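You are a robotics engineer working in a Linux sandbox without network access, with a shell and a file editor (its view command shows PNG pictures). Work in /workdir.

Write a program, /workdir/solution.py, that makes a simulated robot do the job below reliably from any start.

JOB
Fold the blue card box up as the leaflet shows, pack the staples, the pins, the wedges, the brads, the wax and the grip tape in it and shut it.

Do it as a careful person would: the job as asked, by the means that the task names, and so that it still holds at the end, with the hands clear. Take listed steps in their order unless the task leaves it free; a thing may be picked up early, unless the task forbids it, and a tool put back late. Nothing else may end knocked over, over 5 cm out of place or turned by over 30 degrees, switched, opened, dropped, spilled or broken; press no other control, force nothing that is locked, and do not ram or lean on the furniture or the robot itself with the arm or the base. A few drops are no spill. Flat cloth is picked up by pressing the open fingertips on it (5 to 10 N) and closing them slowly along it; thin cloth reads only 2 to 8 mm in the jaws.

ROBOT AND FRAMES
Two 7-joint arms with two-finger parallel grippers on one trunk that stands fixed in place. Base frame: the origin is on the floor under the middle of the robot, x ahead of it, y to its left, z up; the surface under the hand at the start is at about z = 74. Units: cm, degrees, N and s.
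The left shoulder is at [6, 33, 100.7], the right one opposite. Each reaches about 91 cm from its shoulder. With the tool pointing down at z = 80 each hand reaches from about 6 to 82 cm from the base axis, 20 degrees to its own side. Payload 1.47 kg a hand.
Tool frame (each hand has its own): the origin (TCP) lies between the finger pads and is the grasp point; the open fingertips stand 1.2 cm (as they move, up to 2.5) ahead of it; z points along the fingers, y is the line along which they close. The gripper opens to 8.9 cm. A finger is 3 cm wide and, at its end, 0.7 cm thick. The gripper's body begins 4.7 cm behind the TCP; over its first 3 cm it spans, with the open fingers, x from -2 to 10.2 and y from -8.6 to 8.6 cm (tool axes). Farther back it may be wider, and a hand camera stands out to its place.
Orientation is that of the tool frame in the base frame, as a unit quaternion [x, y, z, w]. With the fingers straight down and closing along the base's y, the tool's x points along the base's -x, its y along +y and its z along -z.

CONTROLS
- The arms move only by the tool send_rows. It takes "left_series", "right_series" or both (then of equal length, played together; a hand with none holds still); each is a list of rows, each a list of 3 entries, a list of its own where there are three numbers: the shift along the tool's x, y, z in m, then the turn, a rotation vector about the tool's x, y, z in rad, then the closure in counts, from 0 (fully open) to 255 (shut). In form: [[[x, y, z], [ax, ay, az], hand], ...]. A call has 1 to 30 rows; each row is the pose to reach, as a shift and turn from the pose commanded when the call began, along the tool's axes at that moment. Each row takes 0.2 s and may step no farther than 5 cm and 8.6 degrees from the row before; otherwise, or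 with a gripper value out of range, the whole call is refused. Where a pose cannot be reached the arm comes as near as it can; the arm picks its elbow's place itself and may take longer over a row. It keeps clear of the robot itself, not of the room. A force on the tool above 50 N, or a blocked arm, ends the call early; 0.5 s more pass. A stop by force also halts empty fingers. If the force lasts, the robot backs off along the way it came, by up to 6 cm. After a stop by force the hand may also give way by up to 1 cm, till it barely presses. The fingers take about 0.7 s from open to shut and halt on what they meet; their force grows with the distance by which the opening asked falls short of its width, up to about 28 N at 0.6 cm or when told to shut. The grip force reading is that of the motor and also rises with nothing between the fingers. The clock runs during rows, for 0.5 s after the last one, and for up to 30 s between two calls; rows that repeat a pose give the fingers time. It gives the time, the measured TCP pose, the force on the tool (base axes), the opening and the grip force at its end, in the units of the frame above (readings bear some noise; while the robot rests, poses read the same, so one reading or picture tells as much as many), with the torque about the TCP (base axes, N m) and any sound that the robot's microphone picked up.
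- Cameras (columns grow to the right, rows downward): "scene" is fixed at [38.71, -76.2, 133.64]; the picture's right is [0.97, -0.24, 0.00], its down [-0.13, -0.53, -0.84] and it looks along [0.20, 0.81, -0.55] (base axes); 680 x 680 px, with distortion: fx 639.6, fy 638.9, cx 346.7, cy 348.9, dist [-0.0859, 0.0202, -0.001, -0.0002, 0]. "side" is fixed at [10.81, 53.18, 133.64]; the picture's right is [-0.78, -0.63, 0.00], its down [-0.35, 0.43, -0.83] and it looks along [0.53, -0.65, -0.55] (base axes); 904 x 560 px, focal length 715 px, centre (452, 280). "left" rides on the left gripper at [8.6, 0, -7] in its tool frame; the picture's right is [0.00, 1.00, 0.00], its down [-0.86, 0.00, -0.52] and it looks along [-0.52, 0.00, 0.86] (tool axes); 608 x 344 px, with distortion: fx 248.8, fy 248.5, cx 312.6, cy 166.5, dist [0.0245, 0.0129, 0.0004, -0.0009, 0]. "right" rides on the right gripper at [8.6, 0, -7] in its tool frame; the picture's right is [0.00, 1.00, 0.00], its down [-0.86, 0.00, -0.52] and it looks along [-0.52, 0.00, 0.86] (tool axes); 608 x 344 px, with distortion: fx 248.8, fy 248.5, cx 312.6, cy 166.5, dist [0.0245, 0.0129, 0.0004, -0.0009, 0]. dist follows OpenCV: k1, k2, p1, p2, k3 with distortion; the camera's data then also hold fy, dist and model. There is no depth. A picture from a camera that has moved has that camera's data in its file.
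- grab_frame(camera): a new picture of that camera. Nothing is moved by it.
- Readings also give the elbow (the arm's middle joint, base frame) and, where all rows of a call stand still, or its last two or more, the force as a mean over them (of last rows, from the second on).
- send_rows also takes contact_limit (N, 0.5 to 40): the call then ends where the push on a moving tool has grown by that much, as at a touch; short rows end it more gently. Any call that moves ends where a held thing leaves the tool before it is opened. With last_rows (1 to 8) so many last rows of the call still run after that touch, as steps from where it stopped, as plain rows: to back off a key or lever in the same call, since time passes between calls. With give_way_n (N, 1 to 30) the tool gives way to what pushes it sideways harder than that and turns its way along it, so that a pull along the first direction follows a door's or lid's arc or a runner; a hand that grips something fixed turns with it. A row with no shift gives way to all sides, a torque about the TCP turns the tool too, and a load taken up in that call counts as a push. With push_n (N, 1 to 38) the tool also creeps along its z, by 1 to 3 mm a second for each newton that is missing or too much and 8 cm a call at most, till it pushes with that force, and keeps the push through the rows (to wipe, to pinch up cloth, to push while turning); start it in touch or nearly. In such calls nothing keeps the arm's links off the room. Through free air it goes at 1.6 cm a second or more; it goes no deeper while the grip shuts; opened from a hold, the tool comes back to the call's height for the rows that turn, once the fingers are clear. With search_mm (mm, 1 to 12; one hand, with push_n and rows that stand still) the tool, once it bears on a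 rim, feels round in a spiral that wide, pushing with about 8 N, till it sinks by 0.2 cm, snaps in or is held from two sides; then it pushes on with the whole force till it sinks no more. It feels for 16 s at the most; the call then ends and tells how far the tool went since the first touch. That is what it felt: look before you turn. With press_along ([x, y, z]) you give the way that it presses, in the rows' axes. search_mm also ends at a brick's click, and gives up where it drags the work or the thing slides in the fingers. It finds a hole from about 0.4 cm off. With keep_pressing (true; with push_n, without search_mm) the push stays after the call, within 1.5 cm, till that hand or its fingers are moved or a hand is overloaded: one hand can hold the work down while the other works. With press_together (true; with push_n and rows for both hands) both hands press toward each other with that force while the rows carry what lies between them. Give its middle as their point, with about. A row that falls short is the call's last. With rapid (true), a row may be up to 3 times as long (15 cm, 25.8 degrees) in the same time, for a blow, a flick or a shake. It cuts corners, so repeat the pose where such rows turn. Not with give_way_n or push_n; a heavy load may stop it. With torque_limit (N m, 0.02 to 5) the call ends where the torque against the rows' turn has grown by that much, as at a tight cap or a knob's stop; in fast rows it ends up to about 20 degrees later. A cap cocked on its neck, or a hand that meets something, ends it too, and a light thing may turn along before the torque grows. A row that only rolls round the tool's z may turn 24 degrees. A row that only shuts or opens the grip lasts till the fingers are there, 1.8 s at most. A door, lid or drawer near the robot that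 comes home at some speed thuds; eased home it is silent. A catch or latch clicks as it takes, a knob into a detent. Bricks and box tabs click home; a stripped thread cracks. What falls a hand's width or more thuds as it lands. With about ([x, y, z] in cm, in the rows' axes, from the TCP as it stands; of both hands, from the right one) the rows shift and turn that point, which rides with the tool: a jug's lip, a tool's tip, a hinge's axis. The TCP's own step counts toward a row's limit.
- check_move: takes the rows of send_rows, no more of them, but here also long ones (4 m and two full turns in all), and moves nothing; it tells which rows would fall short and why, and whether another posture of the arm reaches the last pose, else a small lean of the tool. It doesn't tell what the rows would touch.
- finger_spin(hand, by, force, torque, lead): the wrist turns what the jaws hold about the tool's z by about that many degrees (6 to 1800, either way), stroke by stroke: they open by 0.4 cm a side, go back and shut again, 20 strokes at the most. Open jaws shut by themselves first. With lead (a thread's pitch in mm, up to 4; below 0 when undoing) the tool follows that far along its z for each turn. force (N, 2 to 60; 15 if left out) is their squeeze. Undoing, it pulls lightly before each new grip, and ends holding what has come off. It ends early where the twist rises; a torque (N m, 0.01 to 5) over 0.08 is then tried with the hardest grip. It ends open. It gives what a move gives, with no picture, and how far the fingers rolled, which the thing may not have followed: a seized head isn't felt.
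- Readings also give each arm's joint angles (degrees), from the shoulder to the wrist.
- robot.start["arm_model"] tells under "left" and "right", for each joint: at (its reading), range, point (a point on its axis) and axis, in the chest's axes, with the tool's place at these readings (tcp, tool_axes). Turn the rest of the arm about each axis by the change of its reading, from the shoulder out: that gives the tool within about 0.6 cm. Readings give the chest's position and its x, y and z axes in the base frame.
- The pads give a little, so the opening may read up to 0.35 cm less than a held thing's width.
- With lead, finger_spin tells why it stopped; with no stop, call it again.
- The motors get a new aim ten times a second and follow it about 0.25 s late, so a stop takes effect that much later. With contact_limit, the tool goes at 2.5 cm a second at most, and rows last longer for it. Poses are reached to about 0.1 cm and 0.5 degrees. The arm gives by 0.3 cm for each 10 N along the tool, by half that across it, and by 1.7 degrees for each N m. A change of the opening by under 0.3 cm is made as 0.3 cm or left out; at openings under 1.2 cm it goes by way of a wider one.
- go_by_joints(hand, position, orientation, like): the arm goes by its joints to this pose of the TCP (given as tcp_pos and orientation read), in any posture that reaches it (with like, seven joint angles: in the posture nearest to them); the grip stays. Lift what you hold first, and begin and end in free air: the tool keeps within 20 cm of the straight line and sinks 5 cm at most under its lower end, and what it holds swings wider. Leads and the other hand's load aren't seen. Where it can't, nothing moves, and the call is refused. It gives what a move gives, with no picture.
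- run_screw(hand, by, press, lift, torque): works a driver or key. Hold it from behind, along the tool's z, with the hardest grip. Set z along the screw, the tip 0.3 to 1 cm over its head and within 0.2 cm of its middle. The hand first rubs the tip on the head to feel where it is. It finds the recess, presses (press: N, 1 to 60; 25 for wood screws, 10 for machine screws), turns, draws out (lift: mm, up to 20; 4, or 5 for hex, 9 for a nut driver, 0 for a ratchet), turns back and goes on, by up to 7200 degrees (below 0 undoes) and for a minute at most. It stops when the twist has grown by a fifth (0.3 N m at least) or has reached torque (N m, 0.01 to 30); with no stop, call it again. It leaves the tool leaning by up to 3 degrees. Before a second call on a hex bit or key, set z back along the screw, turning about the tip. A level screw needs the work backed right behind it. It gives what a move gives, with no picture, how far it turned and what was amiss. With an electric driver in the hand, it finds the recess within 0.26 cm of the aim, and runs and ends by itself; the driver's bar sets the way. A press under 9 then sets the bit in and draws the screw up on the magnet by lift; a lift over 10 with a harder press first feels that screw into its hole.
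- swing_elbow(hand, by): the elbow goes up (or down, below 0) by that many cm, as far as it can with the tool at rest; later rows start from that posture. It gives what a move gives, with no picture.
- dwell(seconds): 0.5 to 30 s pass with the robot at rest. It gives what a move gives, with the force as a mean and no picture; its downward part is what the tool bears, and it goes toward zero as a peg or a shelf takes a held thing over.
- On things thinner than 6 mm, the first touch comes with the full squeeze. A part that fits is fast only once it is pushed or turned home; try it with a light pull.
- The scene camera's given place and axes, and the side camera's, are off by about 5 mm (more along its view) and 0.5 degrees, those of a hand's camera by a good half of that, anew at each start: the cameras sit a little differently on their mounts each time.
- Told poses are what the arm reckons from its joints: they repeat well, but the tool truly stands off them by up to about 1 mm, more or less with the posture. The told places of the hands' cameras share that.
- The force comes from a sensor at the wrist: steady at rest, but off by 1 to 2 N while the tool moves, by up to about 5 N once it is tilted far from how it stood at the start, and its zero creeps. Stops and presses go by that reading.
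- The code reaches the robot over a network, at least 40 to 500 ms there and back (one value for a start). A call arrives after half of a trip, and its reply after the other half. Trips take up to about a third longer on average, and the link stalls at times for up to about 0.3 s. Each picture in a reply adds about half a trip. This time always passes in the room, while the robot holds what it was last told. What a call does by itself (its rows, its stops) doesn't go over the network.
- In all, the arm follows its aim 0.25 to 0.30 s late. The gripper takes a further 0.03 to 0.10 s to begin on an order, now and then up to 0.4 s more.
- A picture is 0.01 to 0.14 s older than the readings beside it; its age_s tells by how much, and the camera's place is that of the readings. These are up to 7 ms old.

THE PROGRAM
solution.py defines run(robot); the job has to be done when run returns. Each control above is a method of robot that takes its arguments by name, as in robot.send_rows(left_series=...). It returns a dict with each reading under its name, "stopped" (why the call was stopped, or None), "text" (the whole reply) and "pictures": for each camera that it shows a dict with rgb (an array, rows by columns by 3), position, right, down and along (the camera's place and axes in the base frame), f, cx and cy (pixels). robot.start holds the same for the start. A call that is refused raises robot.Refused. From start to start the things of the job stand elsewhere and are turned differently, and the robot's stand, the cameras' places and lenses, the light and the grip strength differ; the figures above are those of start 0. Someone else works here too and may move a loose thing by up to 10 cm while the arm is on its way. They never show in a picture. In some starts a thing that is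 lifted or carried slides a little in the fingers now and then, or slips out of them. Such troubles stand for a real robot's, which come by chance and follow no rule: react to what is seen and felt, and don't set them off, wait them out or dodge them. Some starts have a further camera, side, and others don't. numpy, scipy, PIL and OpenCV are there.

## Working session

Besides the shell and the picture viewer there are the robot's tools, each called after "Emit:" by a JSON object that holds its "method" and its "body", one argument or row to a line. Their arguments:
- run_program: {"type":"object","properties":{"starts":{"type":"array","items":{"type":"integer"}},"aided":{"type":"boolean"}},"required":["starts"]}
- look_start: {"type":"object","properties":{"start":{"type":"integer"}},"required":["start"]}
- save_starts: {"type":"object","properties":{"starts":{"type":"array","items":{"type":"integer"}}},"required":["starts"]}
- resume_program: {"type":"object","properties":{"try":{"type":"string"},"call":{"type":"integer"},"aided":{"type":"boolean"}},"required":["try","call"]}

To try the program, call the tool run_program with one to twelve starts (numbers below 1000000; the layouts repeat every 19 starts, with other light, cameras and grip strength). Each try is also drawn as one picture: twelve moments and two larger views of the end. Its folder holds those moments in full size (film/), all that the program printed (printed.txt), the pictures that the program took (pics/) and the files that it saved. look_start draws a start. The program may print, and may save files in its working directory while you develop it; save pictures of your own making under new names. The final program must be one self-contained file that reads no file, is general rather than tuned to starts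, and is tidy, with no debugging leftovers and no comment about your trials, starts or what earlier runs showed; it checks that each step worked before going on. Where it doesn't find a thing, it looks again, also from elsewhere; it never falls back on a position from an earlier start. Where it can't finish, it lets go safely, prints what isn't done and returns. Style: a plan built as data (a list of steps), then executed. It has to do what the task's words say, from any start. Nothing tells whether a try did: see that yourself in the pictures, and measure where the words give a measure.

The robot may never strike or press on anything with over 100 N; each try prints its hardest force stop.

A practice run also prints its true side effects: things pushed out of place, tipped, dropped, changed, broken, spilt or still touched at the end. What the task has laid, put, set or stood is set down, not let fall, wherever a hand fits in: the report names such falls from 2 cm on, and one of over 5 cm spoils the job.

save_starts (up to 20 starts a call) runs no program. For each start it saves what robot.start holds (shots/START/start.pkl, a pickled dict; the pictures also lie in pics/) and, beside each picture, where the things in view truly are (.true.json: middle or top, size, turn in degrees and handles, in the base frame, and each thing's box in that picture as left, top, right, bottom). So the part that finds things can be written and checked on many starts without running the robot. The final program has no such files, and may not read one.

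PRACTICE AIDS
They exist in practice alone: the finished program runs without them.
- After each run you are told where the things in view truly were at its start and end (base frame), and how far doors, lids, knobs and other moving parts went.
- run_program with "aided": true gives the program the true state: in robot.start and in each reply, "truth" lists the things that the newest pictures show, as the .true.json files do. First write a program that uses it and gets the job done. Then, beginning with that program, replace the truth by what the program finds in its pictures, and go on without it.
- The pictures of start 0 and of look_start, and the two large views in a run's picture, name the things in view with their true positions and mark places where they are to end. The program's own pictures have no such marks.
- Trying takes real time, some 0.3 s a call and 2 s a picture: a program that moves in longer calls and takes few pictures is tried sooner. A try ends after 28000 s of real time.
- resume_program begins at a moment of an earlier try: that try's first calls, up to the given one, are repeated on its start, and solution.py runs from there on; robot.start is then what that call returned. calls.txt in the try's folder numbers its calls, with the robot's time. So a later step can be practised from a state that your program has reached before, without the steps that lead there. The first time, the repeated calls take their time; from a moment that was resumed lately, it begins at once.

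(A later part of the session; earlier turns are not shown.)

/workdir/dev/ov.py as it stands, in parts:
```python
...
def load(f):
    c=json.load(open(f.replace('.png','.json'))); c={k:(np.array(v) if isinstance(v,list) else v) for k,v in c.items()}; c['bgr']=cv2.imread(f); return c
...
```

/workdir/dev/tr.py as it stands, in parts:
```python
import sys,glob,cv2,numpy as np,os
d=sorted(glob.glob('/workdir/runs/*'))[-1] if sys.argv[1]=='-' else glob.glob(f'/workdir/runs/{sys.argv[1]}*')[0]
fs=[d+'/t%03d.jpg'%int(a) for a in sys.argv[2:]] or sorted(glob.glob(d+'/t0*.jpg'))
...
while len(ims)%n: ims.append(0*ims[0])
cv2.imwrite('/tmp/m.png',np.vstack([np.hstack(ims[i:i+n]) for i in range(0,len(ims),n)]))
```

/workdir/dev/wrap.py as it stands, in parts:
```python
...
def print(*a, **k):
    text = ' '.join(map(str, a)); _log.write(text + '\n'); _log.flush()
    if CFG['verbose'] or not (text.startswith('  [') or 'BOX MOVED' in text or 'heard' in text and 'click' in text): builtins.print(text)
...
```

Emit:
{"method": "run_program", "body": {
  "starts": [1,2,22,4,5,6,7,8],
  "aided": true
}}

```text
start 1: the program ran to its end; ended at 1267 s after 526 calls; force stops 0; side effects: none; picture: runs/059_start1/film.png
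truly, at the start (base frame, cm): blue card box middle [48.7, 5.0, 74.1], turned -89.0 degrees; staples middle [45.4, 25.3, 74.9], turned -122.0 degrees; blue card box inside top [48.8, 5.0, 74.3], turned -89.0 degrees; pins middle [68.5, -21.7, 74.9], turned 140.0 degrees; wedges middle [74.2, 19.6, 74.9], turned 95.0 degrees; brads middle [50.9, -25.0, 74.9], turned 127.0 degrees; wax middle [43.9, -14.9, 74.9], turned 178.0 degrees; grip tape middle [60.3, 26.3, 74.9], turned -119.0 degrees; blue card box left side middle [48.5, 16.1, 74.1], turned to 0.0 degrees (shut 90.0, open 0.0); blue card box left front ear middle [39.0, 15.9, 74.1], turned to -0.0 degrees (shut 90.0, open 0.0); blue card box left back ear middle [57.7, 16.2, 74.1], turned to 0.0 degrees (shut 90.0, open 0.0); blue card box front wall middle [39.3, 4.8, 74.1], turned to -0.0 degrees (shut 90.0, open 0.0); blue card box wall top middle [36.6, 4.8, 74.1], turned to -0.0 degrees (shut 90.0, open 0.0); blue card box right front ear middle [39.4, -6.2, 74.1], turned to -0.0 degrees (shut 90.0, open 0.0); blue card box right side middle [48.9, -6.1, 74.1], turned to 0.0 degrees (shut 90.0, open 0.0); blue card box back wall middle [58.0, 5.2, 74.1], turned to -0.0 degrees (shut 90.0, open 0.0)
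truly, at the end (base frame, cm): blue card box middle [50.2, 4.5, 74.1], turned -88.0 degrees; staples middle [53.4, 10.0, 75.2], turned -177.0 degrees; blue card box inside top [50.4, 4.5, 74.3], turned -88.0 degrees; pins middle [53.8, -0.8, 75.2], turned 2.0 degrees; wedges middle [48.0, 9.8, 75.2], turned 2.0 degrees; brads middle [48.7, -1.1, 75.2], turned -177.0 degrees; wax middle [54.5, 4.6, 75.2], turned 148.0 degrees; grip tape middle [47.9, 4.4, 75.2], turned -59.0 degrees; blue card box right lid wing middle [50.9, -3.6, 77.1], turned to 91.1 degrees (shut 90.0, open 0.0); blue card box left lid wing middle [50.4, 12.7, 77.1], turned to 91.8 degrees (shut 90.0, open 0.0); blue card box right side middle [50.5, -4.2, 76.6], turned to 89.3 degrees (shut 90.0, open 0.0); blue card box left side middle [50.0, 13.2, 76.6], turned to 89.3 degrees (shut 90.0, open 0.0); blue card box right back ear middle [57.0, -1.2, 76.6], turned to 89.4 degrees (shut 90.0, open 0.0); blue card box left back ear middle [56.6, 10.7, 76.6], turned to 89.4 degrees (shut 90.0, open 0.0); blue card box lid middle [50.9, 4.5, 78.9], turned to 92.6 degrees (shut 90.0, open 0.0); blue card box right front ear middle [43.8, -1.5, 76.6], turned to 89.6 degrees (shut 90.0, open 0.0)
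truly, parts that move: blue card box left side turns from 90 (shut) to 0 (open) degrees: 0 at the start, 0 to 141.2 on the way, 89.3 at the end; blue card box left front ear turns from 90 (shut) to 0 (open) degrees: -0 at the start, -13.9 to 152.5 on the way, 90.1 at the end; blue card box left back ear turns from 90 (shut) to 0 (open) degrees: 0 at the start, -13.9 to 158.6 on the way, 89.4 at the end; blue card box front wall turns from 90 (shut) to 0 (open) degrees: -0 at the start, -0.2 to 91 on the way, 89.5 at the end; blue card box wall top turns from 90 (shut) to 0 (open) degrees: -0 at the start, -0 to 84.8 on the way, 84.8 at the end; blue card box right front ear turns from 90 (shut) to 0 (open) degrees: -0 at the start, -10.1 to 154.5 on the way, 89.6 at the end; blue card box right side turns from 90 (shut) to 0 (open) degrees: 0 at the start, 0 to 139.4 on the way, 89.3 at the end; blue card box back wall turns from 90 (shut) to 0 (open) degrees: -0 at the start, -0.1 to 90.5 on the way, 89.8 at the end
   at call 324, step from 313, v14: pack:1166>move:1390>move:189>play:218>check_load:231
Trouble in "pack the staples": it has slipped out of the fingers
The box is folded, packed and shut.
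end: bw=90 lid=93 tuck=86 wt=85
calls 526 sim 1264 real 1473

start 2: the program ran to its end; ended at 1048 s after 504 calls; force stops 0; side effects: none; picture: runs/059_start2/film.png
truly, at the start (base frame, cm): blue card box middle [50.2, -0.8, 74.1], turned -93.0 degrees; staples middle [44.8, 24.6, 74.9], turned 92.0 degrees; blue card box inside top [50.4, -0.8, 74.3], turned -93.0 degrees; pins middle [38.3, -17.4, 74.9], turned -57.0 degrees; wedges middle [44.6, 17.6, 74.9], turned 45.0 degrees; brads middle [40.4, -29.4, 74.9], turned 175.0 degrees; wax middle [73.2, -19.2, 74.9], turned -85.0 degrees; grip tape middle [62.3, 20.5, 74.9], turned -63.0 degrees; blue card box left side middle [50.8, 10.2, 74.1], turned to 0.0 degrees (shut 90.0, open 0.0); blue card box right front ear middle [40.1, -11.3, 74.1], turned to -0.0 degrees (shut 90.0, open 0.0); blue card box left front ear middle [41.3, 10.7, 74.1], turned to -0.0 degrees (shut 90.0, open 0.0); blue card box right side middle [49.6, -11.9, 74.1], turned to 0.0 degrees (shut 90.0, open 0.0); blue card box left back ear middle [60.0, 9.7, 74.1], turned to 0.0 degrees (shut 90.0, open 0.0); blue card box front wall middle [40.9, -0.3, 74.1], turned to -0.0 degrees (shut 90.0, open 0.0); blue card box right back ear middle [58.8, -12.4, 74.1], turned to 0.0 degrees (shut 90.0, open 0.0); blue card box wall top middle [38.1, -0.2, 74.1], turned to -0.0 degrees (shut 90.0, open 0.0)
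truly, at the end (base frame, cm): blue card box middle [51.2, -0.6, 74.1], turned -94.0 degrees; staples middle [54.7, 4.8, 75.2], turned 176.0 degrees; blue card box inside top [51.4, -0.6, 74.3], turned -94.0 degrees; pins middle [53.6, -6.0, 75.2], turned -4.0 degrees; wedges middle [49.6, 5.0, 75.2], turned -5.0 degrees; brads middle [48.5, -5.4, 75.2], turned 175.0 degrees; wax middle [54.8, -0.7, 75.2], turned 125.0 degrees; grip tape middle [48.9, -0.2, 75.2], turned -3.0 degrees; blue card box right lid wing middle [51.0, -8.7, 77.0], turned to 90.9 degrees (shut 90.0, open 0.0); blue card box left lid wing middle [52.3, 7.5, 77.0], turned to 91.6 degrees (shut 90.0, open 0.0); blue card box right side middle [50.6, -9.2, 76.6], turned to 89.4 degrees (shut 90.0, open 0.0); blue card box left side middle [51.9, 8.1, 76.6], turned to 89.4 degrees (shut 90.0, open 0.0); blue card box right back ear middle [57.4, -7.0, 76.6], turned to 89.4 degrees (shut 90.0, open 0.0); blue card box left back ear middle [58.2, 4.9, 76.6], turned to 89.4 degrees (shut 90.0, open 0.0); blue card box lid middle [51.9, -0.6, 78.8], turned to 93.6 degrees (shut 90.0, open 0.0); blue card box right front ear middle [44.2, -5.8, 76.6], turned to 89.6 degrees (shut 90.0, open 0.0)
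truly, parts that move: blue card box left side turns from 90 (shut) to 0 (open) degrees: 0 at the start, 0 to 140.7 on the way, 89.4 at the end; blue card box right front ear turns from 90 (shut) to 0 (open) degrees: -0 at the start, -12.2 to 153.8 on the way, 89.6 at the end; blue card box left front ear turns from 90 (shut) to 0 (open) degrees: -0 at the start, -12.9 to 154 on the way, 90.1 at the end; blue card box right side turns from 90 (shut) to 0 (open) degrees: 0 at the start, 0 to 140.4 on the way, 89.4 at the end; blue card box left back ear turns from 90 (shut) to 0 (open) degrees: 0 at the start, -12.8 to 161 on the way, 89.4 at the end; blue card box front wall turns from 90 (shut) to 0 (open) degrees: -0 at the start, -0.2 to 91.1 on the way, 89.5 at the end; blue card box right back ear turns from 90 (shut) to 0 (open) degrees: 0 at the start, -12.2 to 157.2 on the way, 89.4 at the end; blue card box wall top turns from 90 (shut) to 0 (open) degrees: -0 at the start, -0 to 84.2 on the way, 84.2 at the end
The box is folded, packed and shut.
end: bw=90 lid=94 tuck=85 wt=84
calls 504 sim 1047 real 1243

start 22: the program ran to its end; ended at 1194 s after 525 calls; force stops 0; side effects: none; picture: runs/059_start22/film.png
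truly, at the start (base frame, cm): blue card box middle [45.9, -11.1, 74.1], turned -123.0 degrees; staples middle [31.6, 6.2, 74.9], turned -73.0 degrees; blue card box inside top [46.1, -11.2, 74.3], turned -123.0 degrees; pins middle [35.4, -32.6, 74.9], turned 94.0 degrees; wedges middle [54.2, 9.2, 74.9], turned 93.0 degrees; brads middle [62.6, -38.6, 74.9], turned -114.0 degrees; wax middle [32.0, -40.6, 74.9], turned -112.0 degrees; grip tape middle [47.3, 12.3, 74.9], turned -91.0 degrees; leather grip middle [42.5, -48.0, 74.9], turned -90.0 degrees; blue card box right back ear middle [47.8, -25.4, 74.1], turned to 0.0 degrees (shut 90.0, open 0.0); stop collar middle [50.5, -48.0, 74.6], turned -90.0 degrees; blue card box right lid wing middle [56.0, -29.4, 74.1], turned to 0.0 degrees (shut 90.0, open 0.0); cap nut middle [59.0, -47.5, 75.0], turned -90.0 degrees; blue card box right side middle [39.9, -20.4, 74.1], turned to 0.0 degrees (shut 90.0, open 0.0); blue card box left front ear middle [43.9, 3.4, 74.1], turned to -0.0 degrees (shut 90.0, open 0.0); brass ferrule middle [43.5, -54.5, 74.4], turned -90.0 degrees
truly, at the end (base frame, cm): blue card box middle [46.7, -11.1, 74.1], turned -124.0 degrees; staples middle [52.6, -8.4, 75.2], turned -35.0 degrees; blue card box inside top [46.8, -11.2, 74.3], turned -124.0 degrees; pins middle [46.3, -16.9, 75.2], turned 146.0 degrees; wedges middle [48.3, -5.3, 75.2], turned 145.0 degrees; brads middle [41.8, -14.1, 75.2], turned 146.0 degrees; wax middle [49.6, -12.8, 75.2], turned -127.0 degrees; grip tape middle [44.9, -9.6, 75.2], turned -107.0 degrees; blue card box left lid wing middle [51.7, -4.5, 77.0], turned to 89.1 degrees (shut 90.0, open 0.0); blue card box right lid wing middle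 [42.4, -18.0, 77.0], turned to 91.5 degrees (shut 90.0, open 0.0); blue card box left side middle [51.6, -3.9, 76.6], turned to 89.4 degrees (shut 90.0, open 0.0); blue card box right side middle [41.8, -18.2, 76.6], turned to 89.5 degrees (shut 90.0, open 0.0); blue card box left back ear middle [55.5, -9.9, 76.6], turned to 89.4 degrees (shut 90.0, open 0.0); blue card box right back ear middle [48.7, -19.7, 76.6], turned to 89.4 degrees (shut 90.0, open 0.0); blue card box lid middle [47.3, -11.5, 78.8], turned to 93.6 degrees (shut 90.0, open 0.0); blue card box left front ear middle [44.5, -2.6, 76.6], turned to 89.6 degrees (shut 90.0, open 0.0)
truly, parts that move: blue card box right back ear turns from 90 (shut) to 0 (open) degrees: 0 at the start, -13.4 to 158.2 on the way, 89.4 at the end; blue card box right lid wing turns from 90 (shut) to 0 (open) degrees: 0 at the start, 0 to 161.7 on the way, 91.5 at the end; blue card box right side turns from 90 (shut) to 0 (open) degrees: 0 at the start, 0 to 141 on the way, 89.5 at the end; blue card box left front ear turns from 90 (shut) to 0 (open) degrees: -0 at the start, -10.6 to 153.5 on the way, 89.6 at the end; blue card box right front ear turns from 90 (shut) to 0 (open) degrees: -0 at the start, -13.5 to 153.7 on the way, 89.6 at the end; blue card box back wall turns from 90 (shut) to 0 (open) degrees: -0 at the start, -0.1 to 90.5 on the way, 90.4 at the end; blue card box front wall turns from 90 (shut) to 0 (open) degrees: -0 at the start, -0.2 to 91.2 on the way, 89.5 at the end; blue card box lid turns from 90 (shut) to 0 (open) degrees: -0 at the start, -0 to 93.6 on the way, 93.6 at the end
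The box is folded, packed and shut.
end: bw=90 lid=94 tuck=85 wt=85
calls 525 sim 1192 real 1447

start 4: the program ran to its end; ended at 1161 s after 520 calls; force stops 0; side effects: none; picture: runs/059_start4/film.png
truly, at the start (base frame, cm): blue card box middle [41.7, 2.9, 74.1], turned -74.0 degrees; staples middle [35.1, 25.6, 74.9], turned 101.0 degrees; blue card box inside top [41.9, 2.9, 74.3], turned -74.0 degrees; pins middle [52.0, -25.7, 74.9], turned 119.0 degrees; wedges middle [46.5, 24.6, 74.9], turned -19.0 degrees; brads middle [38.2, -18.6, 74.9], turned -156.0 degrees; wax middle [47.5, -18.3, 74.9], turned -165.0 degrees; grip tape middle [57.3, 25.2, 74.9], turned -128.0 degrees; blue card box left side middle [38.7, 13.5, 74.1], turned to 0.0 degrees (shut 90.0, open 0.0); blue card box left back ear middle [47.6, 16.0, 74.1], turned to 0.0 degrees (shut 90.0, open 0.0); blue card box left front ear middle [29.6, 10.9, 74.1], turned to -0.0 degrees (shut 90.0, open 0.0); blue card box right front ear middle [35.6, -10.3, 74.1], turned to -0.0 degrees (shut 90.0, open 0.0); blue card box left lid wing middle [56.7, 17.5, 74.1], turned to 0.0 degrees (shut 90.0, open 0.0); blue card box right side middle [44.7, -7.8, 74.1], turned to 0.0 degrees (shut 90.0, open 0.0); leather grip middle [37.5, -33.0, 74.9], turned -90.0 degrees; stop collar middle [45.5, -33.0, 74.6], turned -90.0 degrees
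truly, at the end (base frame, cm): blue card box middle [42.7, 3.1, 74.1], turned -75.0 degrees; staples middle [44.4, 9.0, 75.2], turned -165.0 degrees; blue card box inside top [42.8, 3.2, 74.3], turned -75.0 degrees; pins middle [47.1, -1.3, 75.2], turned -165.0 degrees; wedges middle [39.1, 7.7, 75.2], turned 14.0 degrees; brads middle [41.9, -2.8, 75.2], turned -165.0 degrees; wax middle [46.3, 4.0, 75.2], turned -165.0 degrees; blue card box right lid wing middle [45.1, -4.7, 77.0], turned to 91.8 degrees (shut 90.0, open 0.0); blue card box left lid wing middle [40.9, 11.1, 77.0], turned to 90.1 degrees (shut 90.0, open 0.0); blue card box right side middle [44.9, -5.3, 76.6], turned to 89.3 degrees (shut 90.0, open 0.0); blue card box left side middle [40.5, 11.5, 76.6], turned to 89.3 degrees (shut 90.0, open 0.0); blue card box right back ear middle [50.6, -1.0, 76.6], turned to 89.5 degrees (shut 90.0, open 0.0); blue card box left back ear middle [47.5, 10.6, 76.6], turned to 89.5 degrees (shut 90.0, open 0.0); blue card box lid middle [43.3, 3.3, 78.8], turned to 92.8 degrees (shut 90.0, open 0.0); blue card box right front ear middle [37.7, -4.1, 76.6], turned to 89.6 degrees (shut 90.0, open 0.0); blue card box left front ear middle [34.8, 7.0, 76.6], turned to 89.6 degrees (shut 90.0, open 0.0)
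truly, parts that move: blue card box left side turns from 90 (shut) to 0 (open) degrees: 0 at the start, 0 to 140.5 on the way, 89.3 at the end; blue card box left back ear turns from 90 (shut) to 0 (open) degrees: 0 at the start, -12.4 to 159.1 on the way, 89.5 at the end; blue card box left front ear turns from 90 (shut) to 0 (open) degrees: -0 at the start, -12.4 to 153.1 on the way, 89.6 at the end; blue card box right front ear turns from 90 (shut) to 0 (open) degrees: -0 at the start, -12.9 to 154.9 on the way, 89.6 at the end; blue card box left lid wing turns from 90 (shut) to 0 (open) degrees: 0 at the start, 0 to 160.8 on the way, 90.1 at the end; blue card box right side turns from 90 (shut) to 0 (open) degrees: 0 at the start, 0 to 140.7 on the way, 89.3 at the end; blue card box back wall turns from 90 (shut) to 0 (open) degrees: -0 at the start, -0.4 to 90.5 on the way, 88.3 at the end; blue card box right back ear turns from 90 (shut) to 0 (open) degrees: 0 at the start, -12.9 to 158.6 on the way, 89.5 at the end
The box is folded, packed and shut.
end: bw=88 lid=93 tuck=86 wt=85
calls 520 sim 1160 real 1358

start 5: the program ran to its end; ended at 1019 s after 547 calls; force stops 0; side effects: none; picture: runs/059_start5/film.png
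truly, at the start (base frame, cm): blue card box middle [47.3, -11.2, 74.1], turned -78.0 degrees; staples middle [62.1, 14.7, 74.9], turned 72.0 degrees; blue card box inside top [47.5, -11.1, 74.3], turned -78.0 degrees; pins middle [44.1, -28.5, 74.9], turned 21.0 degrees; wedges middle [39.4, 14.3, 74.9], turned 79.0 degrees; brads middle [62.8, -35.1, 74.9], turned -73.0 degrees; wax middle [65.6, -25.6, 74.9], turned -53.0 degrees; grip tape middle [31.9, 6.7, 74.9], turned -55.0 degrees; blue card box left side middle [45.1, -0.3, 74.1], turned to 0.0 degrees (shut 90.0, open 0.0); blue card box left back ear middle [54.2, 1.5, 74.1], turned to 0.0 degrees (shut 90.0, open 0.0); blue card box left front ear middle [35.8, -2.3, 74.1], turned to -0.0 degrees (shut 90.0, open 0.0); blue card box left lid wing middle [63.4, 2.3, 74.1], turned to 0.0 degrees (shut 90.0, open 0.0); blue card box back wall middle [56.5, -9.3, 74.1], turned to -0.0 degrees (shut 90.0, open 0.0); leather grip middle [42.5, -43.0, 74.9], turned -90.0 degrees; blue card box front wall middle [38.2, -13.1, 74.1], turned to -0.0 degrees (shut 90.0, open 0.0); blue card box right front ear middle [40.3, -23.9, 74.1], turned to -0.0 degrees (shut 90.0, open 0.0)
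truly, at the end (base frame, cm): blue card box middle [48.4, -11.4, 74.1], turned -79.0 degrees; staples middle [50.7, -5.6, 75.2], turned -169.0 degrees; blue card box inside top [48.5, -11.4, 74.3], turned -79.0 degrees; pins middle [52.8, -15.9, 75.2], turned 10.0 degrees; wedges middle [45.3, -6.4, 75.2], turned -171.0 degrees; wax middle [52.1, -10.7, 75.2], turned 52.0 degrees; grip tape middle [45.9, -11.9, 75.2], turned 4.0 degrees; blue card box right lid wing middle [50.3, -19.4, 77.1], turned to 89.6 degrees (shut 90.0, open 0.0); blue card box left lid wing middle [47.2, -3.2, 77.1], turned to 89.4 degrees (shut 90.0, open 0.0); blue card box right side middle [50.0, -19.9, 76.6], turned to 89.2 degrees (shut 90.0, open 0.0); blue card box left side middle [46.7, -2.9, 76.6], turned to 89.2 degrees (shut 90.0, open 0.0); blue card box right back ear middle [56.0, -16.0, 76.6], turned to 89.4 degrees (shut 90.0, open 0.0); blue card box left back ear middle [53.7, -4.3, 76.6], turned to 89.4 degrees (shut 90.0, open 0.0); blue card box lid middle [49.0, -11.3, 78.9], turned to 92.2 degrees (shut 90.0, open 0.0); blue card box right front ear middle [43.0, -18.3, 76.6], turned to 89.6 degrees (shut 90.0, open 0.0); blue card box left front ear middle [40.8, -7.0, 76.6], turned to 89.6 degrees (shut 90.0, open 0.0)
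truly, parts that move: blue card box left side turns from 90 (shut) to 0 (open) degrees: 0 at the start, 0 to 142.4 on the way, 89.2 at the end; blue card box left back ear turns from 90 (shut) to 0 (open) degrees: 0 at the start, -17.8 to 158.3 on the way, 89.4 at the end; blue card box left front ear turns from 90 (shut) to 0 (open) degrees: -0 at the start, -17.8 to 153.6 on the way, 89.6 at the end; blue card box left lid wing turns from 90 (shut) to 0 (open) degrees: 0 at the start, 0 to 160.8 on the way, 89.4 at the end; blue card box back wall turns from 90 (shut) to 0 (open) degrees: -0 at the start, -0.2 to 90.5 on the way, 89.7 at the end; blue card box front wall turns from 90 (shut) to 0 (open) degrees: -0 at the start, -0.2 to 91.8 on the way, 89.5 at the end; blue card box right front ear turns from 90 (shut) to 0 (open) degrees: -0 at the start, -11.7 to 153.1 on the way, 89.6 at the end; blue card box right side turns from 90 (shut) to 0 (open) degrees: 0 at the start, 0 to 140.2 on the way, 89.2 at the end
   staples moved in calls 321..322 by [-5.  -0.8  0. ]
   at call 322, step from 311, v14: pack:1166>move:1390>move:189>play:218>check_load:231
Trouble in "pack the staples": it has slipped out of the fingers
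   brads moved in calls 421..422 by [-8.   1.8  0. ]
   at call 422, step from 411, v18: pack:1166>move:1390>move:189>play:218>check_load:231
Trouble in "pack the brads": it has slipped out of the fingers
The box is folded, packed and shut.
end: bw=90 lid=92 tuck=86 wt=84
calls 547 sim 1018 real 1292

start 6: the program ran to its end; ended at 1108 s after 570 calls; force stops 0; side effects: none; picture: runs/059_start6/film.png
truly, at the start (base frame, cm): blue card box middle [42.4, -0.8, 74.1], turned -70.0 degrees; staples middle [42.2, 22.5, 74.9], turned 44.0 degrees; blue card box inside top [42.6, -0.8, 74.3], turned -70.0 degrees; pins middle [44.0, -20.5, 74.9], turned -71.0 degrees; wedges middle [32.8, 20.6, 74.9], turned -101.0 degrees; brads middle [63.9, -19.0, 74.9], turned 161.0 degrees; wax middle [37.8, -27.2, 74.9], turned -179.0 degrees; grip tape middle [49.1, 26.2, 74.9], turned -9.0 degrees; blue card box right side middle [46.3, -11.2, 74.1], turned to 0.0 degrees (shut 90.0, open 0.0); blue card box right front ear middle [37.4, -14.5, 74.1], turned to -0.0 degrees (shut 90.0, open 0.0); blue card box right back ear middle [55.0, -8.0, 74.1], turned to 0.0 degrees (shut 90.0, open 0.0); blue card box front wall middle [33.7, -4.1, 74.1], turned to -0.0 degrees (shut 90.0, open 0.0); blue card box wall top middle [31.1, -5.0, 74.1], turned to -0.0 degrees (shut 90.0, open 0.0); blue card box left side middle [38.6, 9.5, 74.1], turned to 0.0 degrees (shut 90.0, open 0.0); blue card box inner wall middle [28.6, -6.0, 74.1], turned to 0.0 degrees (shut 90.0, open 0.0); blue card box back wall middle [51.2, 2.4, 74.1], turned to -0.0 degrees (shut 90.0, open 0.0)
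truly, at the end (base frame, cm): blue card box middle [44.3, -0.2, 74.1], turned -68.0 degrees; staples middle [45.6, 6.1, 75.2], turned 22.0 degrees; blue card box inside top [44.4, -0.1, 74.3], turned -68.0 degrees; pins middle [49.6, -4.0, 75.2], turned 22.0 degrees; wedges middle [41.3, 4.4, 75.2], turned 22.0 degrees; brads middle [45.3, -5.7, 75.2], turned 22.0 degrees; wax middle [47.4, 1.0, 75.2], turned -165.0 degrees; grip tape middle [42.8, -0.8, 75.2], turned 21.0 degrees; blue card box right lid wing middle [47.7, -7.7, 77.1], turned to 88.8 degrees (shut 90.0, open 0.0); blue card box left lid wing middle [41.7, 7.6, 77.1], turned to 90.6 degrees (shut 90.0, open 0.0); blue card box right side middle [47.5, -8.2, 76.6], turned to 89.3 degrees (shut 90.0, open 0.0); blue card box left side middle [41.1, 7.9, 76.6], turned to 89.3 degrees (shut 90.0, open 0.0); blue card box right back ear middle [52.6, -3.3, 76.6], turned to 89.4 degrees (shut 90.0, open 0.0); blue card box left back ear middle [48.2, 7.8, 76.6], turned to 89.4 degrees (shut 90.0, open 0.0); blue card box lid middle [44.9, 0.1, 78.9], turned to 92.9 degrees (shut 90.0, open 0.0); blue card box right front ear middle [40.3, -7.9, 76.6], turned to 89.5 degrees (shut 90.0, open 0.0)
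truly, parts that move: blue card box right side turns from 90 (shut) to 0 (open) degrees: 0 at the start, 0 to 140.2 on the way, 89.3 at the end; blue card box right front ear turns from 90 (shut) to 0 (open) degrees: -0 at the start, -11.9 to 152.4 on the way, 89.5 at the end; blue card box right back ear turns from 90 (shut) to 0 (open) degrees: 0 at the start, -11.9 to 159.7 on the way, 89.4 at the end; blue card box front wall turns from 90 (shut) to 0 (open) degrees: -0 at the start, -0.2 to 90.7 on the way, 89.1 at the end; blue card box wall top turns from 90 (shut) to 0 (open) degrees: -0 at the start, -0 to 81.7 on the way, 72.9 at the end; blue card box left side turns from 90 (shut) to 0 (open) degrees: 0 at the start, 0 to 141.7 on the way, 89.3 at the end; blue card box inner wall turns from 90 (shut) to 0 (open) degrees: 0 at the start, 0 to 121.4 on the way, 98.8 at the end; blue card box back wall turns from 90 (shut) to 0 (open) degrees: -0 at the start, -0 to 90.5 on the way, 90.3 at the end
   at call 437, step from 428, v18: pack:1156
Trouble in "pack the wax": the fingers do not get round the wax
   at call 451, step from 428, v19: pack:1156
Trouble in "pack the wax": the fingers do not get round the wax
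   at call 465, step from 428, v20: pack:1156
Trouble in "pack the wax": the fingers do not get round the wax
   at call 479, step from 428, v21: pack:1156
Trouble in "pack the wax": the fingers do not get round the wax
The box is folded, packed and shut.
end: bw=90 lid=93 tuck=94 wt=73
calls 570 sim 1107 real 1380

start 7: the program ran to its end; ended at 1200 s after 545 calls; force stops 1, the hardest at 50 N; side effects: none; picture: runs/059_start7/film.png
truly, at the start (base frame, cm): blue card box middle [40.9, -9.5, 74.1], turned -94.0 degrees; staples middle [35.0, 12.5, 74.9], turned 109.0 degrees; blue card box inside top [41.1, -9.5, 74.3], turned -94.0 degrees; pins middle [30.9, -24.8, 74.9], turned 15.0 degrees; wedges middle [60.0, 12.5, 74.9], turned 8.0 degrees; brads middle [52.1, -29.8, 74.9], turned 0.0 degrees; wax middle [39.0, -32.3, 74.9], turned 71.0 degrees; grip tape middle [49.4, 10.5, 74.9], turned 59.0 degrees; leather grip middle [42.5, -43.0, 74.9], turned -90.0 degrees; stop collar middle [50.5, -43.0, 74.6], turned -90.0 degrees; brass ferrule middle [43.5, -49.5, 74.4], turned -90.0 degrees; cap nut middle [59.0, -42.5, 75.0], turned -90.0 degrees; blue card box right back ear middle [49.4, -21.2, 74.1], turned to 0.0 degrees (shut 90.0, open 0.0); blue card box right side middle [40.1, -20.5, 74.1], turned to 0.0 degrees (shut 90.0, open 0.0); blue card box left side middle [41.7, 1.6, 74.1], turned to 0.0 degrees (shut 90.0, open 0.0); blue card box left front ear middle [32.3, 2.2, 74.1], turned to -0.0 degrees (shut 90.0, open 0.0)
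truly, at the end (base frame, cm): blue card box middle [42.6, -9.4, 74.1], turned -95.0 degrees; staples middle [46.1, -4.5, 75.2], turned 175.0 degrees; blue card box inside top [42.8, -9.4, 74.3], turned -95.0 degrees; pins middle [45.6, -15.0, 75.2], turned -5.0 degrees; wedges middle [40.7, -3.7, 75.2], turned 175.0 degrees; brads middle [40.2, -14.6, 75.2], turned -5.0 degrees; wax middle [46.2, -9.8, 75.2], turned 70.0 degrees; grip tape middle [40.2, -9.1, 75.2], turned 89.0 degrees; blue card box left lid wing middle [43.6, -1.2, 77.0], turned to 88.8 degrees (shut 90.0, open 0.0); blue card box right lid wing middle [42.3, -17.6, 77.0], turned to 91.4 degrees (shut 90.0, open 0.0); blue card box left side middle [43.3, -0.8, 76.6], turned to 89.3 degrees (shut 90.0, open 0.0); blue card box right side middle [41.9, -18.1, 76.6], turned to 89.3 degrees (shut 90.0, open 0.0); blue card box left back ear middle [49.7, -4.0, 76.6], turned to 89.5 degrees (shut 90.0, open 0.0); blue card box right back ear middle [48.7, -15.9, 76.6], turned to 89.5 degrees (shut 90.0, open 0.0); blue card box lid middle [43.2, -9.5, 78.8], turned to 92.6 degrees (shut 90.0, open 0.0); blue card box left front ear middle [36.5, -3.1, 76.6], turned to 89.6 degrees (shut 90.0, open 0.0)
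truly, parts that move: blue card box right back ear turns from 90 (shut) to 0 (open) degrees: 0 at the start, -11.2 to 159.9 on the way, 89.5 at the end; blue card box right side turns from 90 (shut) to 0 (open) degrees: 0 at the start, 0 to 139.9 on the way, 89.3 at the end; blue card box left side turns from 90 (shut) to 0 (open) degrees: 0 at the start, 0 to 141.3 on the way, 89.3 at the end; blue card box left front ear turns from 90 (shut) to 0 (open) degrees: -0 at the start, -14.1 to 155.3 on the way, 89.6 at the end; blue card box right front ear turns from 90 (shut) to 0 (open) degrees: -0 at the start, -11.2 to 154.1 on the way, 89.6 at the end; blue card box back wall turns from 90 (shut) to 0 (open) degrees: -0 at the start, -0.5 to 90.5 on the way, 89.8 at the end; blue card box right lid wing turns from 90 (shut) to 0 (open) degrees: 0 at the start, 0 to 162 on the way, 91.4 at the end; blue card box front wall turns from 90 (shut) to 0 (open) degrees: -0 at the start, -0.2 to 91.1 on the way, 89.5 at the end
   pins moved in calls 114..115 by [6.4 0.8 0. ]
   at call 121, step from 112, v4: fold_ear:845>hold_down:670>press:245>shift:235>move:1390>move:189>play:224
Trouble in "fold the right front ear in": stopped in row 3 (left hand): the force on the tool passed its limit at 50 N (the readings are from after the stop); the commanded pose is now the measured one
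   staples moved in calls 336..337 by [-0.2 -4.2 -0.1]
   at call 337, step from 326, v15: pack:1166>move:1390>move:189>play:218>check_load:231
Trouble in "pack the staples": it has slipped out of the fingers
The box is folded, packed and shut.
end: bw=90 lid=93 tuck=86 wt=86
calls 545 sim 1199 real 1345

start 8: the program ran to its end; ended at 1166 s after 510 calls; force stops 0; side effects: none; picture: runs/059_start8/film.png
truly, at the start (base frame, cm): blue card box middle [40.8, 3.9, 74.1], turned -104.0 degrees; staples middle [53.5, 20.8, 74.9], turned 169.0 degrees; blue card box inside top [41.0, 3.9, 74.3], turned -104.0 degrees; pins middle [62.3, -15.8, 74.9], turned -177.0 degrees; wedges middle [30.2, 25.8, 74.9], turned 130.0 degrees; brads middle [45.3, -24.7, 74.9], turned 80.0 degrees; wax middle [50.8, -17.3, 74.9], turned -171.0 degrees; grip tape middle [41.9, 20.8, 74.9], turned -170.0 degrees; blue card box right back ear middle [47.2, -9.0, 74.1], turned to 0.0 degrees (shut 90.0, open 0.0); blue card box right side middle [38.2, -6.8, 74.1], turned to 0.0 degrees (shut 90.0, open 0.0); blue card box left side middle [43.4, 14.7, 74.1], turned to 0.0 degrees (shut 90.0, open 0.0); blue card box right lid wing middle [56.3, -10.2, 74.1], turned to 0.0 degrees (shut 90.0, open 0.0); blue card box left front ear middle [34.2, 16.9, 74.1], turned to -0.0 degrees (shut 90.0, open 0.0); blue card box left back ear middle [52.4, 12.4, 74.1], turned to 0.0 degrees (shut 90.0, open 0.0); blue card box back wall middle [49.9, 1.7, 74.1], turned to -0.0 degrees (shut 90.0, open 0.0); blue card box right front ear middle [29.0, -4.6, 74.1], turned to -0.0 degrees (shut 90.0, open 0.0)
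truly, at the end (base frame, cm): blue card box middle [41.8, 4.0, 74.1], turned -106.0 degrees; staples middle [46.6, 8.3, 75.2], turned 163.0 degrees; blue card box inside top [41.9, 3.9, 74.3], turned -106.0 degrees; pins middle [43.5, -2.0, 75.2], turned 164.0 degrees; wedges middle [41.4, 9.8, 75.2], turned 163.0 degrees; brads middle [38.1, -0.6, 75.2], turned -17.0 degrees; wax middle [45.2, 3.1, 75.2], turned 158.0 degrees; grip tape middle [39.6, 4.7, 75.2], turned -125.0 degrees; blue card box left lid wing middle [44.5, 11.7, 77.0], turned to 90.1 degrees (shut 90.0, open 0.0); blue card box right lid wing middle [39.8, -4.0, 77.0], turned to 89.3 degrees (shut 90.0, open 0.0); blue card box left side middle [44.2, 12.3, 76.6], turned to 89.3 degrees (shut 90.0, open 0.0); blue card box right side middle [39.3, -4.4, 76.6], turned to 89.3 degrees (shut 90.0, open 0.0); blue card box left back ear middle [49.8, 7.8, 76.6], turned to 89.4 degrees (shut 90.0, open 0.0); blue card box right back ear middle [46.4, -3.6, 76.6], turned to 89.4 degrees (shut 90.0, open 0.0); blue card box lid middle [42.4, 3.8, 78.8], turned to 93.1 degrees (shut 90.0, open 0.0); blue card box left front ear middle [37.1, 11.3, 76.6], turned to 89.6 degrees (shut 90.0, open 0.0)
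truly, parts that move: blue card box right back ear turns from 90 (shut) to 0 (open) degrees: 0 at the start, -13.1 to 157.1 on the way, 89.4 at the end; blue card box right side turns from 90 (shut) to 0 (open) degrees: 0 at the start, 0 to 140.8 on the way, 89.3 at the end; blue card box left side turns from 90 (shut) to 0 (open) degrees: 0 at the start, 0 to 140.4 on the way, 89.3 at the end; blue card box right lid wing turns from 90 (shut) to 0 (open) degrees: 0 at the start, 0 to 160.7 on the way, 89.3 at the end; blue card box left front ear turns from 90 (shut) to 0 (open) degrees: -0 at the start, -12.2 to 152.8 on the way, 89.6 at the end; blue card box left back ear turns from 90 (shut) to 0 (open) degrees: 0 at the start, -12.1 to 159.3 on the way, 89.4 at the end; blue card box back wall turns from 90 (shut) to 0 (open) degrees: -0 at the start, -0 to 90.5 on the way, 89.7 at the end; blue card box right front ear turns from 90 (shut) to 0 (open) degrees: -0 at the start, -13.1 to 153 on the way, 89.6 at the end
The box is folded, packed and shut.
end: bw=90 lid=93 tuck=85 wt=85
calls 510 sim 1164 real 1353
```

```bash
cd /workdir && tail -22 runs/059_start6/log.txt | cut -c1-200; sed -n '428,440p' runs/059_start6/calls.txt | tr '\n' ';'; ls runs/059_start6/pics | grep -v json | sed -n '1,400p' | grep -E "^(43[0-9])" | tr '\n' ' '; ls runs/059_start6/pics | head -8; sed -n '112,124p' runs/059_start7/calls.txt | tr '\n' ';'
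```

```text
  [350 t=713 v15] pack the staples: q=0.94 err(0.2,0.0,1) at(44,0,22) bw=40 tuck=55 lbe=87/87 lw=94/91 rbe=88/88 rw=91/89
  [376 t=753 v16] pack the pins: q=0.93 err(0.2,-0.0,1) at(44,-0,22) bw=39 tuck=55 lbe=87/87 lw=94/91 rbe=88/88 rw=90/89
  [402 t=797 v17] pack the wedges: q=0.93 err(0.3,-0.0,1) at(44,-0,22) bw=40 tuck=55 lbe=87/87 lw=93/91 rbe=88/88 rw=91/89
  [428 t=843 v18] pack the brads: q=0.94 err(0.3,-0.0,1) at(44,-0,22) bw=39 tuck=55 lbe=87/87 lw=94/91 rbe=88/88 rw=91/89
   at call 437, step from 428, v18: pack:1156
Trouble in "pack the wax": the fingers do not get round the wax
  [442 t=866 v19] pack the wax: q=0.92 err(0.2,-0.0,1) at(44,-0,22) bw=39 tuck=55 lbe=87/87 lw=94/91 rbe=89/88 rw=90/89
   at call 451, step from 428, v19: pack:1156
Trouble in "pack the wax": the fingers do not get round the wax
  [456 t=888 v20] pack the wax: q=0.93 err(0.2,-0.0,1) at(44,-0,22) bw=40 tuck=55 lbe=87/87 lw=93/91 rbe=88/88 rw=91/89
   at call 465, step from 428, v20: pack:1156
Trouble in "pack the wax": the fingers do not get round the wax
  [470 t=910 v21] pack the wax: q=0.91 err(0.3,-0.1,1) at(44,-0,22) bw=40 tuck=55 lbe=87/87 lw=93/91 rbe=88/88 rw=90/89
   at call 479, step from 428, v21: pack:1156
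Trouble in "pack the wax": the fingers do not get round the wax
  [484 t=932 v22] pack the wax: q=0.94 err(0.2,0.0,0) at(44,0,21) bw=39 tuck=55 lbe=87/87 lw=93/91 rbe=88/88 rw=91/89
  [510 t=972 v23] pack the wax: q=0.94 err(0.2,0.0,1) at(44,0,22) bw=40 tuck=55 lbe=87/87 lw=94/91 rbe=89/88 rw=91/89
  [536 t=1013 v24] pack the grip tape: q=0.93 err(0.2,0.0,1) at(44,0,22) bw=40 tuck=55 lbe=87/87 lw=94/91 rbe=92/88 rw=91/89
  [570 t=1107 v25] shut the lid: q=0.89 err(0.2,-0.1,-0) at(44,-0,22) bw=86 lid=97/93 lbe=83/89 lw=94/91 rbe=92/89 rw=91/89
The box is folded, packed and shut.
end: bw=90 lid=93 tuck=94 wt=73
calls 570 sim 1107 real 1380
428 843.8 s grab_frame;429 845.6 s send_rows;430 847.8 s go_by_joints;431 849.2 s send_rows;432 850.9 s send_rows;433 851.0 s grab_frame;434 854.4 s send_rows;435 854.5 s grab_frame;436 856.0 s send_rows;437 857.9 s send_rows;438 861.2 s send_rows;439 865.7 s send_rows;440 865.8 s grab_frame;433_left.png 436_left.png 437_right.png 438_scene.png 000_left.json
000_left.png
000_right.json
000_right.png
000_scene.json
000_scene.png
000_side.json
000_side.png
112 263.5 s grab_frame;113 266.2 s go_by_joints;114 268.7 s go_by_joints;115 275.7 s send_rows;116 276.1 s grab_frame;117 276.6 s grab_frame;118 277.1 s grab_frame;119 279.5 s send_rows;120 281.6 s send_rows;121 283.0 s send_rows;122 286.3 s send_rows;123 289.8 s send_rows;124 294.7 s send_rows;
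```

```bash
cd /workdir && cat > dev/pic.py <<'E'
import sys,glob,cv2,numpy as np
d=glob.glob(f'/workdir/runs/{sys.argv[1]}')[0]
ims=[]
for a in sys.argv[2:]:
    f=glob.glob(f'{d}/pics/{a}*.png')[0]; im=cv2.imread(f)
    if im.shape[0]!=344: im=cv2.resize(im[200:585],(608,344),interpolation=cv2.INTER_AREA)
    cv2.putText(im,f.split('/')[-1],(5,20),0,.6,(0,0,255),2); ims.append(im)
if len(ims)%2: ims.append(0*ims[0])
cv2.imwrite('/tmp/m.png',np.vstack([np.hstack(ims[i:i+2]) for i in range(0,len(ims),2)]))
E
ls runs/059_start6/pics/*.png | sed 's/.*\///' | awk -F_ '$1>420 && $1<495' | tr '\n' ' '; ls runs/059_start7/pics/*.png | sed 's/.*\///' | awk -F_ '$1>105 && $1<135' | tr '\n' ' '; ls runs/059_start6/pics/*.png | tail -4
```

```text
425_left.png 426_right.png 427_scene.png 433_left.png 436_left.png 437_right.png 438_scene.png 443_right.png 445_right.png 451_left.png 452_right.png 453_scene.png 459_right.png 462_left.png 463_right.png 464_scene.png 469_right.png 471_right.png 476_left.png 477_right.png 478_scene.png 483_right.png 485_right.png 490_left.png 491_right.png 492_scene.png 112_left.png 113_right.png 114_scene.png 119_left.png 120_right.png 121_scene.png runs/059_start6/pics/578_scene.png
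runs/059_start6/pics/605_left.png
runs/059_start6/pics/606_right.png
runs/059_start6/pics/607_scene.png
```

```bash
cd /workdir && python3 dev/pic.py 059_start6 459 469 471 483 605 606
```

```text
(no output)
```

View /tmp/m.png

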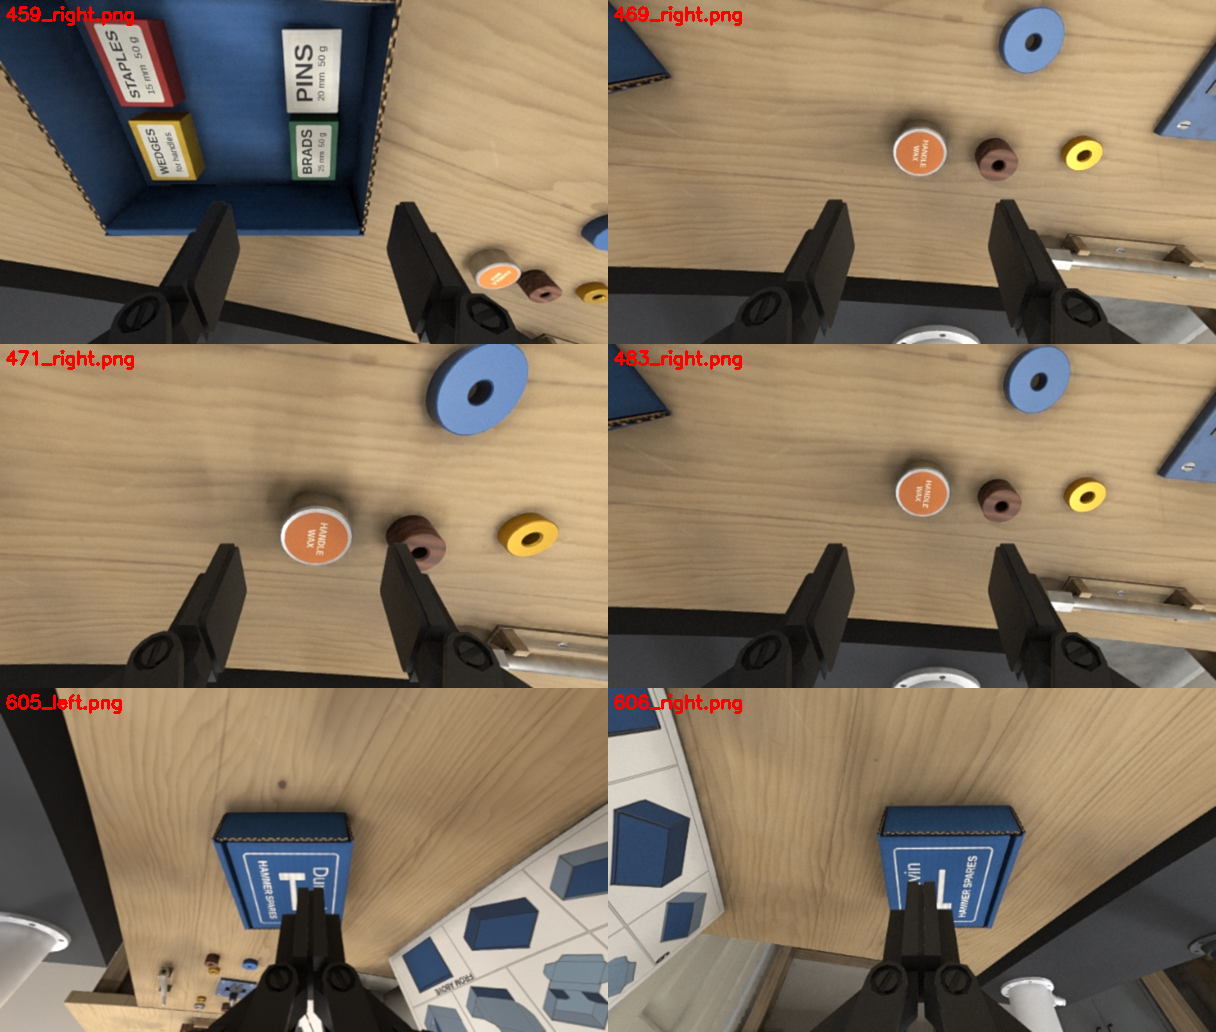

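```bash
cd /workdir && head -22 runs/059_start6/log.txt | cut -c1-200; grep -c click runs/059_*/log.txt; python3 - <<'E'
import pickle,glob
for f in sorted(glob.glob('runs/059_start6/p*.pkl')):
    st,mo,vs,T,tag=pickle.load(open(f,'rb')); print(f[-7:-4],[T.get(k,{}).get('now') for k in('front wall','wall top','inner wall')],end='; ')
E
dev/b "verbose=2, both=1, resume=('059_start7',112), stop=5, tries=1, trace=['hold_down','approach'], cams=['scene','left'], focus=[4,0,3]"
```

```text
  [18 t=23 v1] find the blank: q=0.99 err(0.2,-0.0,1) at(43,-1,21)
  [52 t=102 v2] left side up: q=0.99 err(0.2,-0.0,-0) at(43,-1,21) ls=83/84
  [88 t=185 v3] right side up: q=0.97 err(0.2,-0.1,1) at(43,-1,21) ls=81/84 rs=83/84
  [112 t=231 v4] left front ear in: q=0.98 err(0.2,0.1,-0) at(43,-1,21) ls=84/85 lfe=90/89 rs=82/84
  [134 t=275 v5] right front ear in: q=0.99 err(0.2,-0.0,0) at(43,-1,21) ls=83/85 lfe=91/89 rs=84/84 rfe=86/84
  [167 t=345 v6] front wall up: q=0.98 err(0.2,-0.0,-0) at(44,-1,21) fw=42 wt=11 iw=18/27 ls=83/84 lfe=90/89 rs=83/82 rfe=85/84
   heard[188] click, click
  [199 t=415 v7] inner wall in: q=0.98 err(0.3,0.0,0) at(44,-0,21) fw=89 wt=95/80 iw=90/99 ls=87/89 lfe=90/90 rs=89/89 rfe=82/90
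  [218 t=454 v8] left back ear in: q=0.98 err(0.2,0.0,0) at(44,-0,21) wt=90/78 iw=90/101 lbe=88/87
  [237 t=493 v9] right back ear in: q=0.99 err(0.2,-0.0,0) at(44,-0,21) wt=90/77 iw=90/102 lbe=87/87 rbe=88/88
   BOX MOVED [245] t=507.3 [-0.4  0.   2.   0. ]
   BOX MOVED [247] t=514.5 [ 0.5  0.1 -1.8  1. ]
   BOX MOVED [253] t=532.9 [  0.    0.1   0.  -16. ]
  [258 t=539 v10] back wall up: q=0.98 err(0.2,-0.2,-0) at(43,-0,5) wt=90/75 iw=90/104 bw=83/84 lid=7/6 lbe=87 rbe=88/89
  [270 t=570 v11] left wing in: q=0.96 err(0.2,-0.2,-0) at(43,-0,5) bw=79/81 lid=10/8 lbe=87/89 lw=115/91 rbe=88/89
  [292 t=618 v12] right wing in: q=0.84 err(0.0,0.2,1) at(43,0,6) bw=79/81 lid=10/8 lbe=87/89 lw=118/91 rbe=88/89 rw=117/89
  [310 t=653 v13] tuck in: q=0.93 err(0.2,-0.1,0) at(44,0,5) bw=42 tuck=55 lbe=87/87 lw=95/91 rbe=89/88 rw=95/89
   BOX MOVED [318] t=668.8 [ 0.  0.  0. 16.]
  [324 t=675 v14] turn the box back: q=0.94 err(0.2,0.1,1) at(44,0,22) bw=40 tuck=55 lbe=87/87 lw=93/91 rbe=88/88 rw=91/89
  [350 t=713 v15] pack the staples: q=0.94 err(0.2,0.0,1) at(44,0,22) bw=40 tuck=55 lbe=87/87 lw=94/91 rbe=88/88 rw=91/89
  [376 t=753 v16] pack the pins: q=0.93 err(0.2,-0.0,1) at(44,-0,22) bw=39 tuck=55 lbe=87/87 lw=94/91 rbe=88/88 rw=90/89
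  [402 t=797 v17] pack the wedges: q=0.93 err(0.3,-0.0,1) at(44,-0,22) bw=40 tuck=55 lbe=87/87 lw=93/91 rbe=88/88 rw=91/89
runs/059_start1/log.txt:1
runs/059_start2/log.txt:1
runs/059_start22/log.txt:1
runs/059_start4/log.txt:1
runs/059_start5/log.txt:1
runs/059_start6/log.txt:1
runs/059_start7/log.txt:1
runs/059_start8/log.txt:1
001 [None, None, None]; 002 [None, None, None]; 003 [None, None, None]; 004 [None, None, None]; 005 [None, None, None]; 006 [None, None, 27.2]; 007 [None, 80.0, 99.0]; 008 [None, 78.4, 100.6]; 009 [None, 76.8, 102.1]; 010 [None, None, None]; 011 [None, None, None]; 012 [None, None, None]; 013 [None, None, None]; 014 [None, None, None]; 015 [None, None, None]; 016 [None, None, None]; 017 [None, None, None]; 018 [None, None, None]; 019 [None, None, None]; 020 [None, None, None]; 021 [None, None, None]; 022 [None, None, None]; 023 [None, None, None]; 024 [None, None, None]; 025 [None, None, None]; 
```

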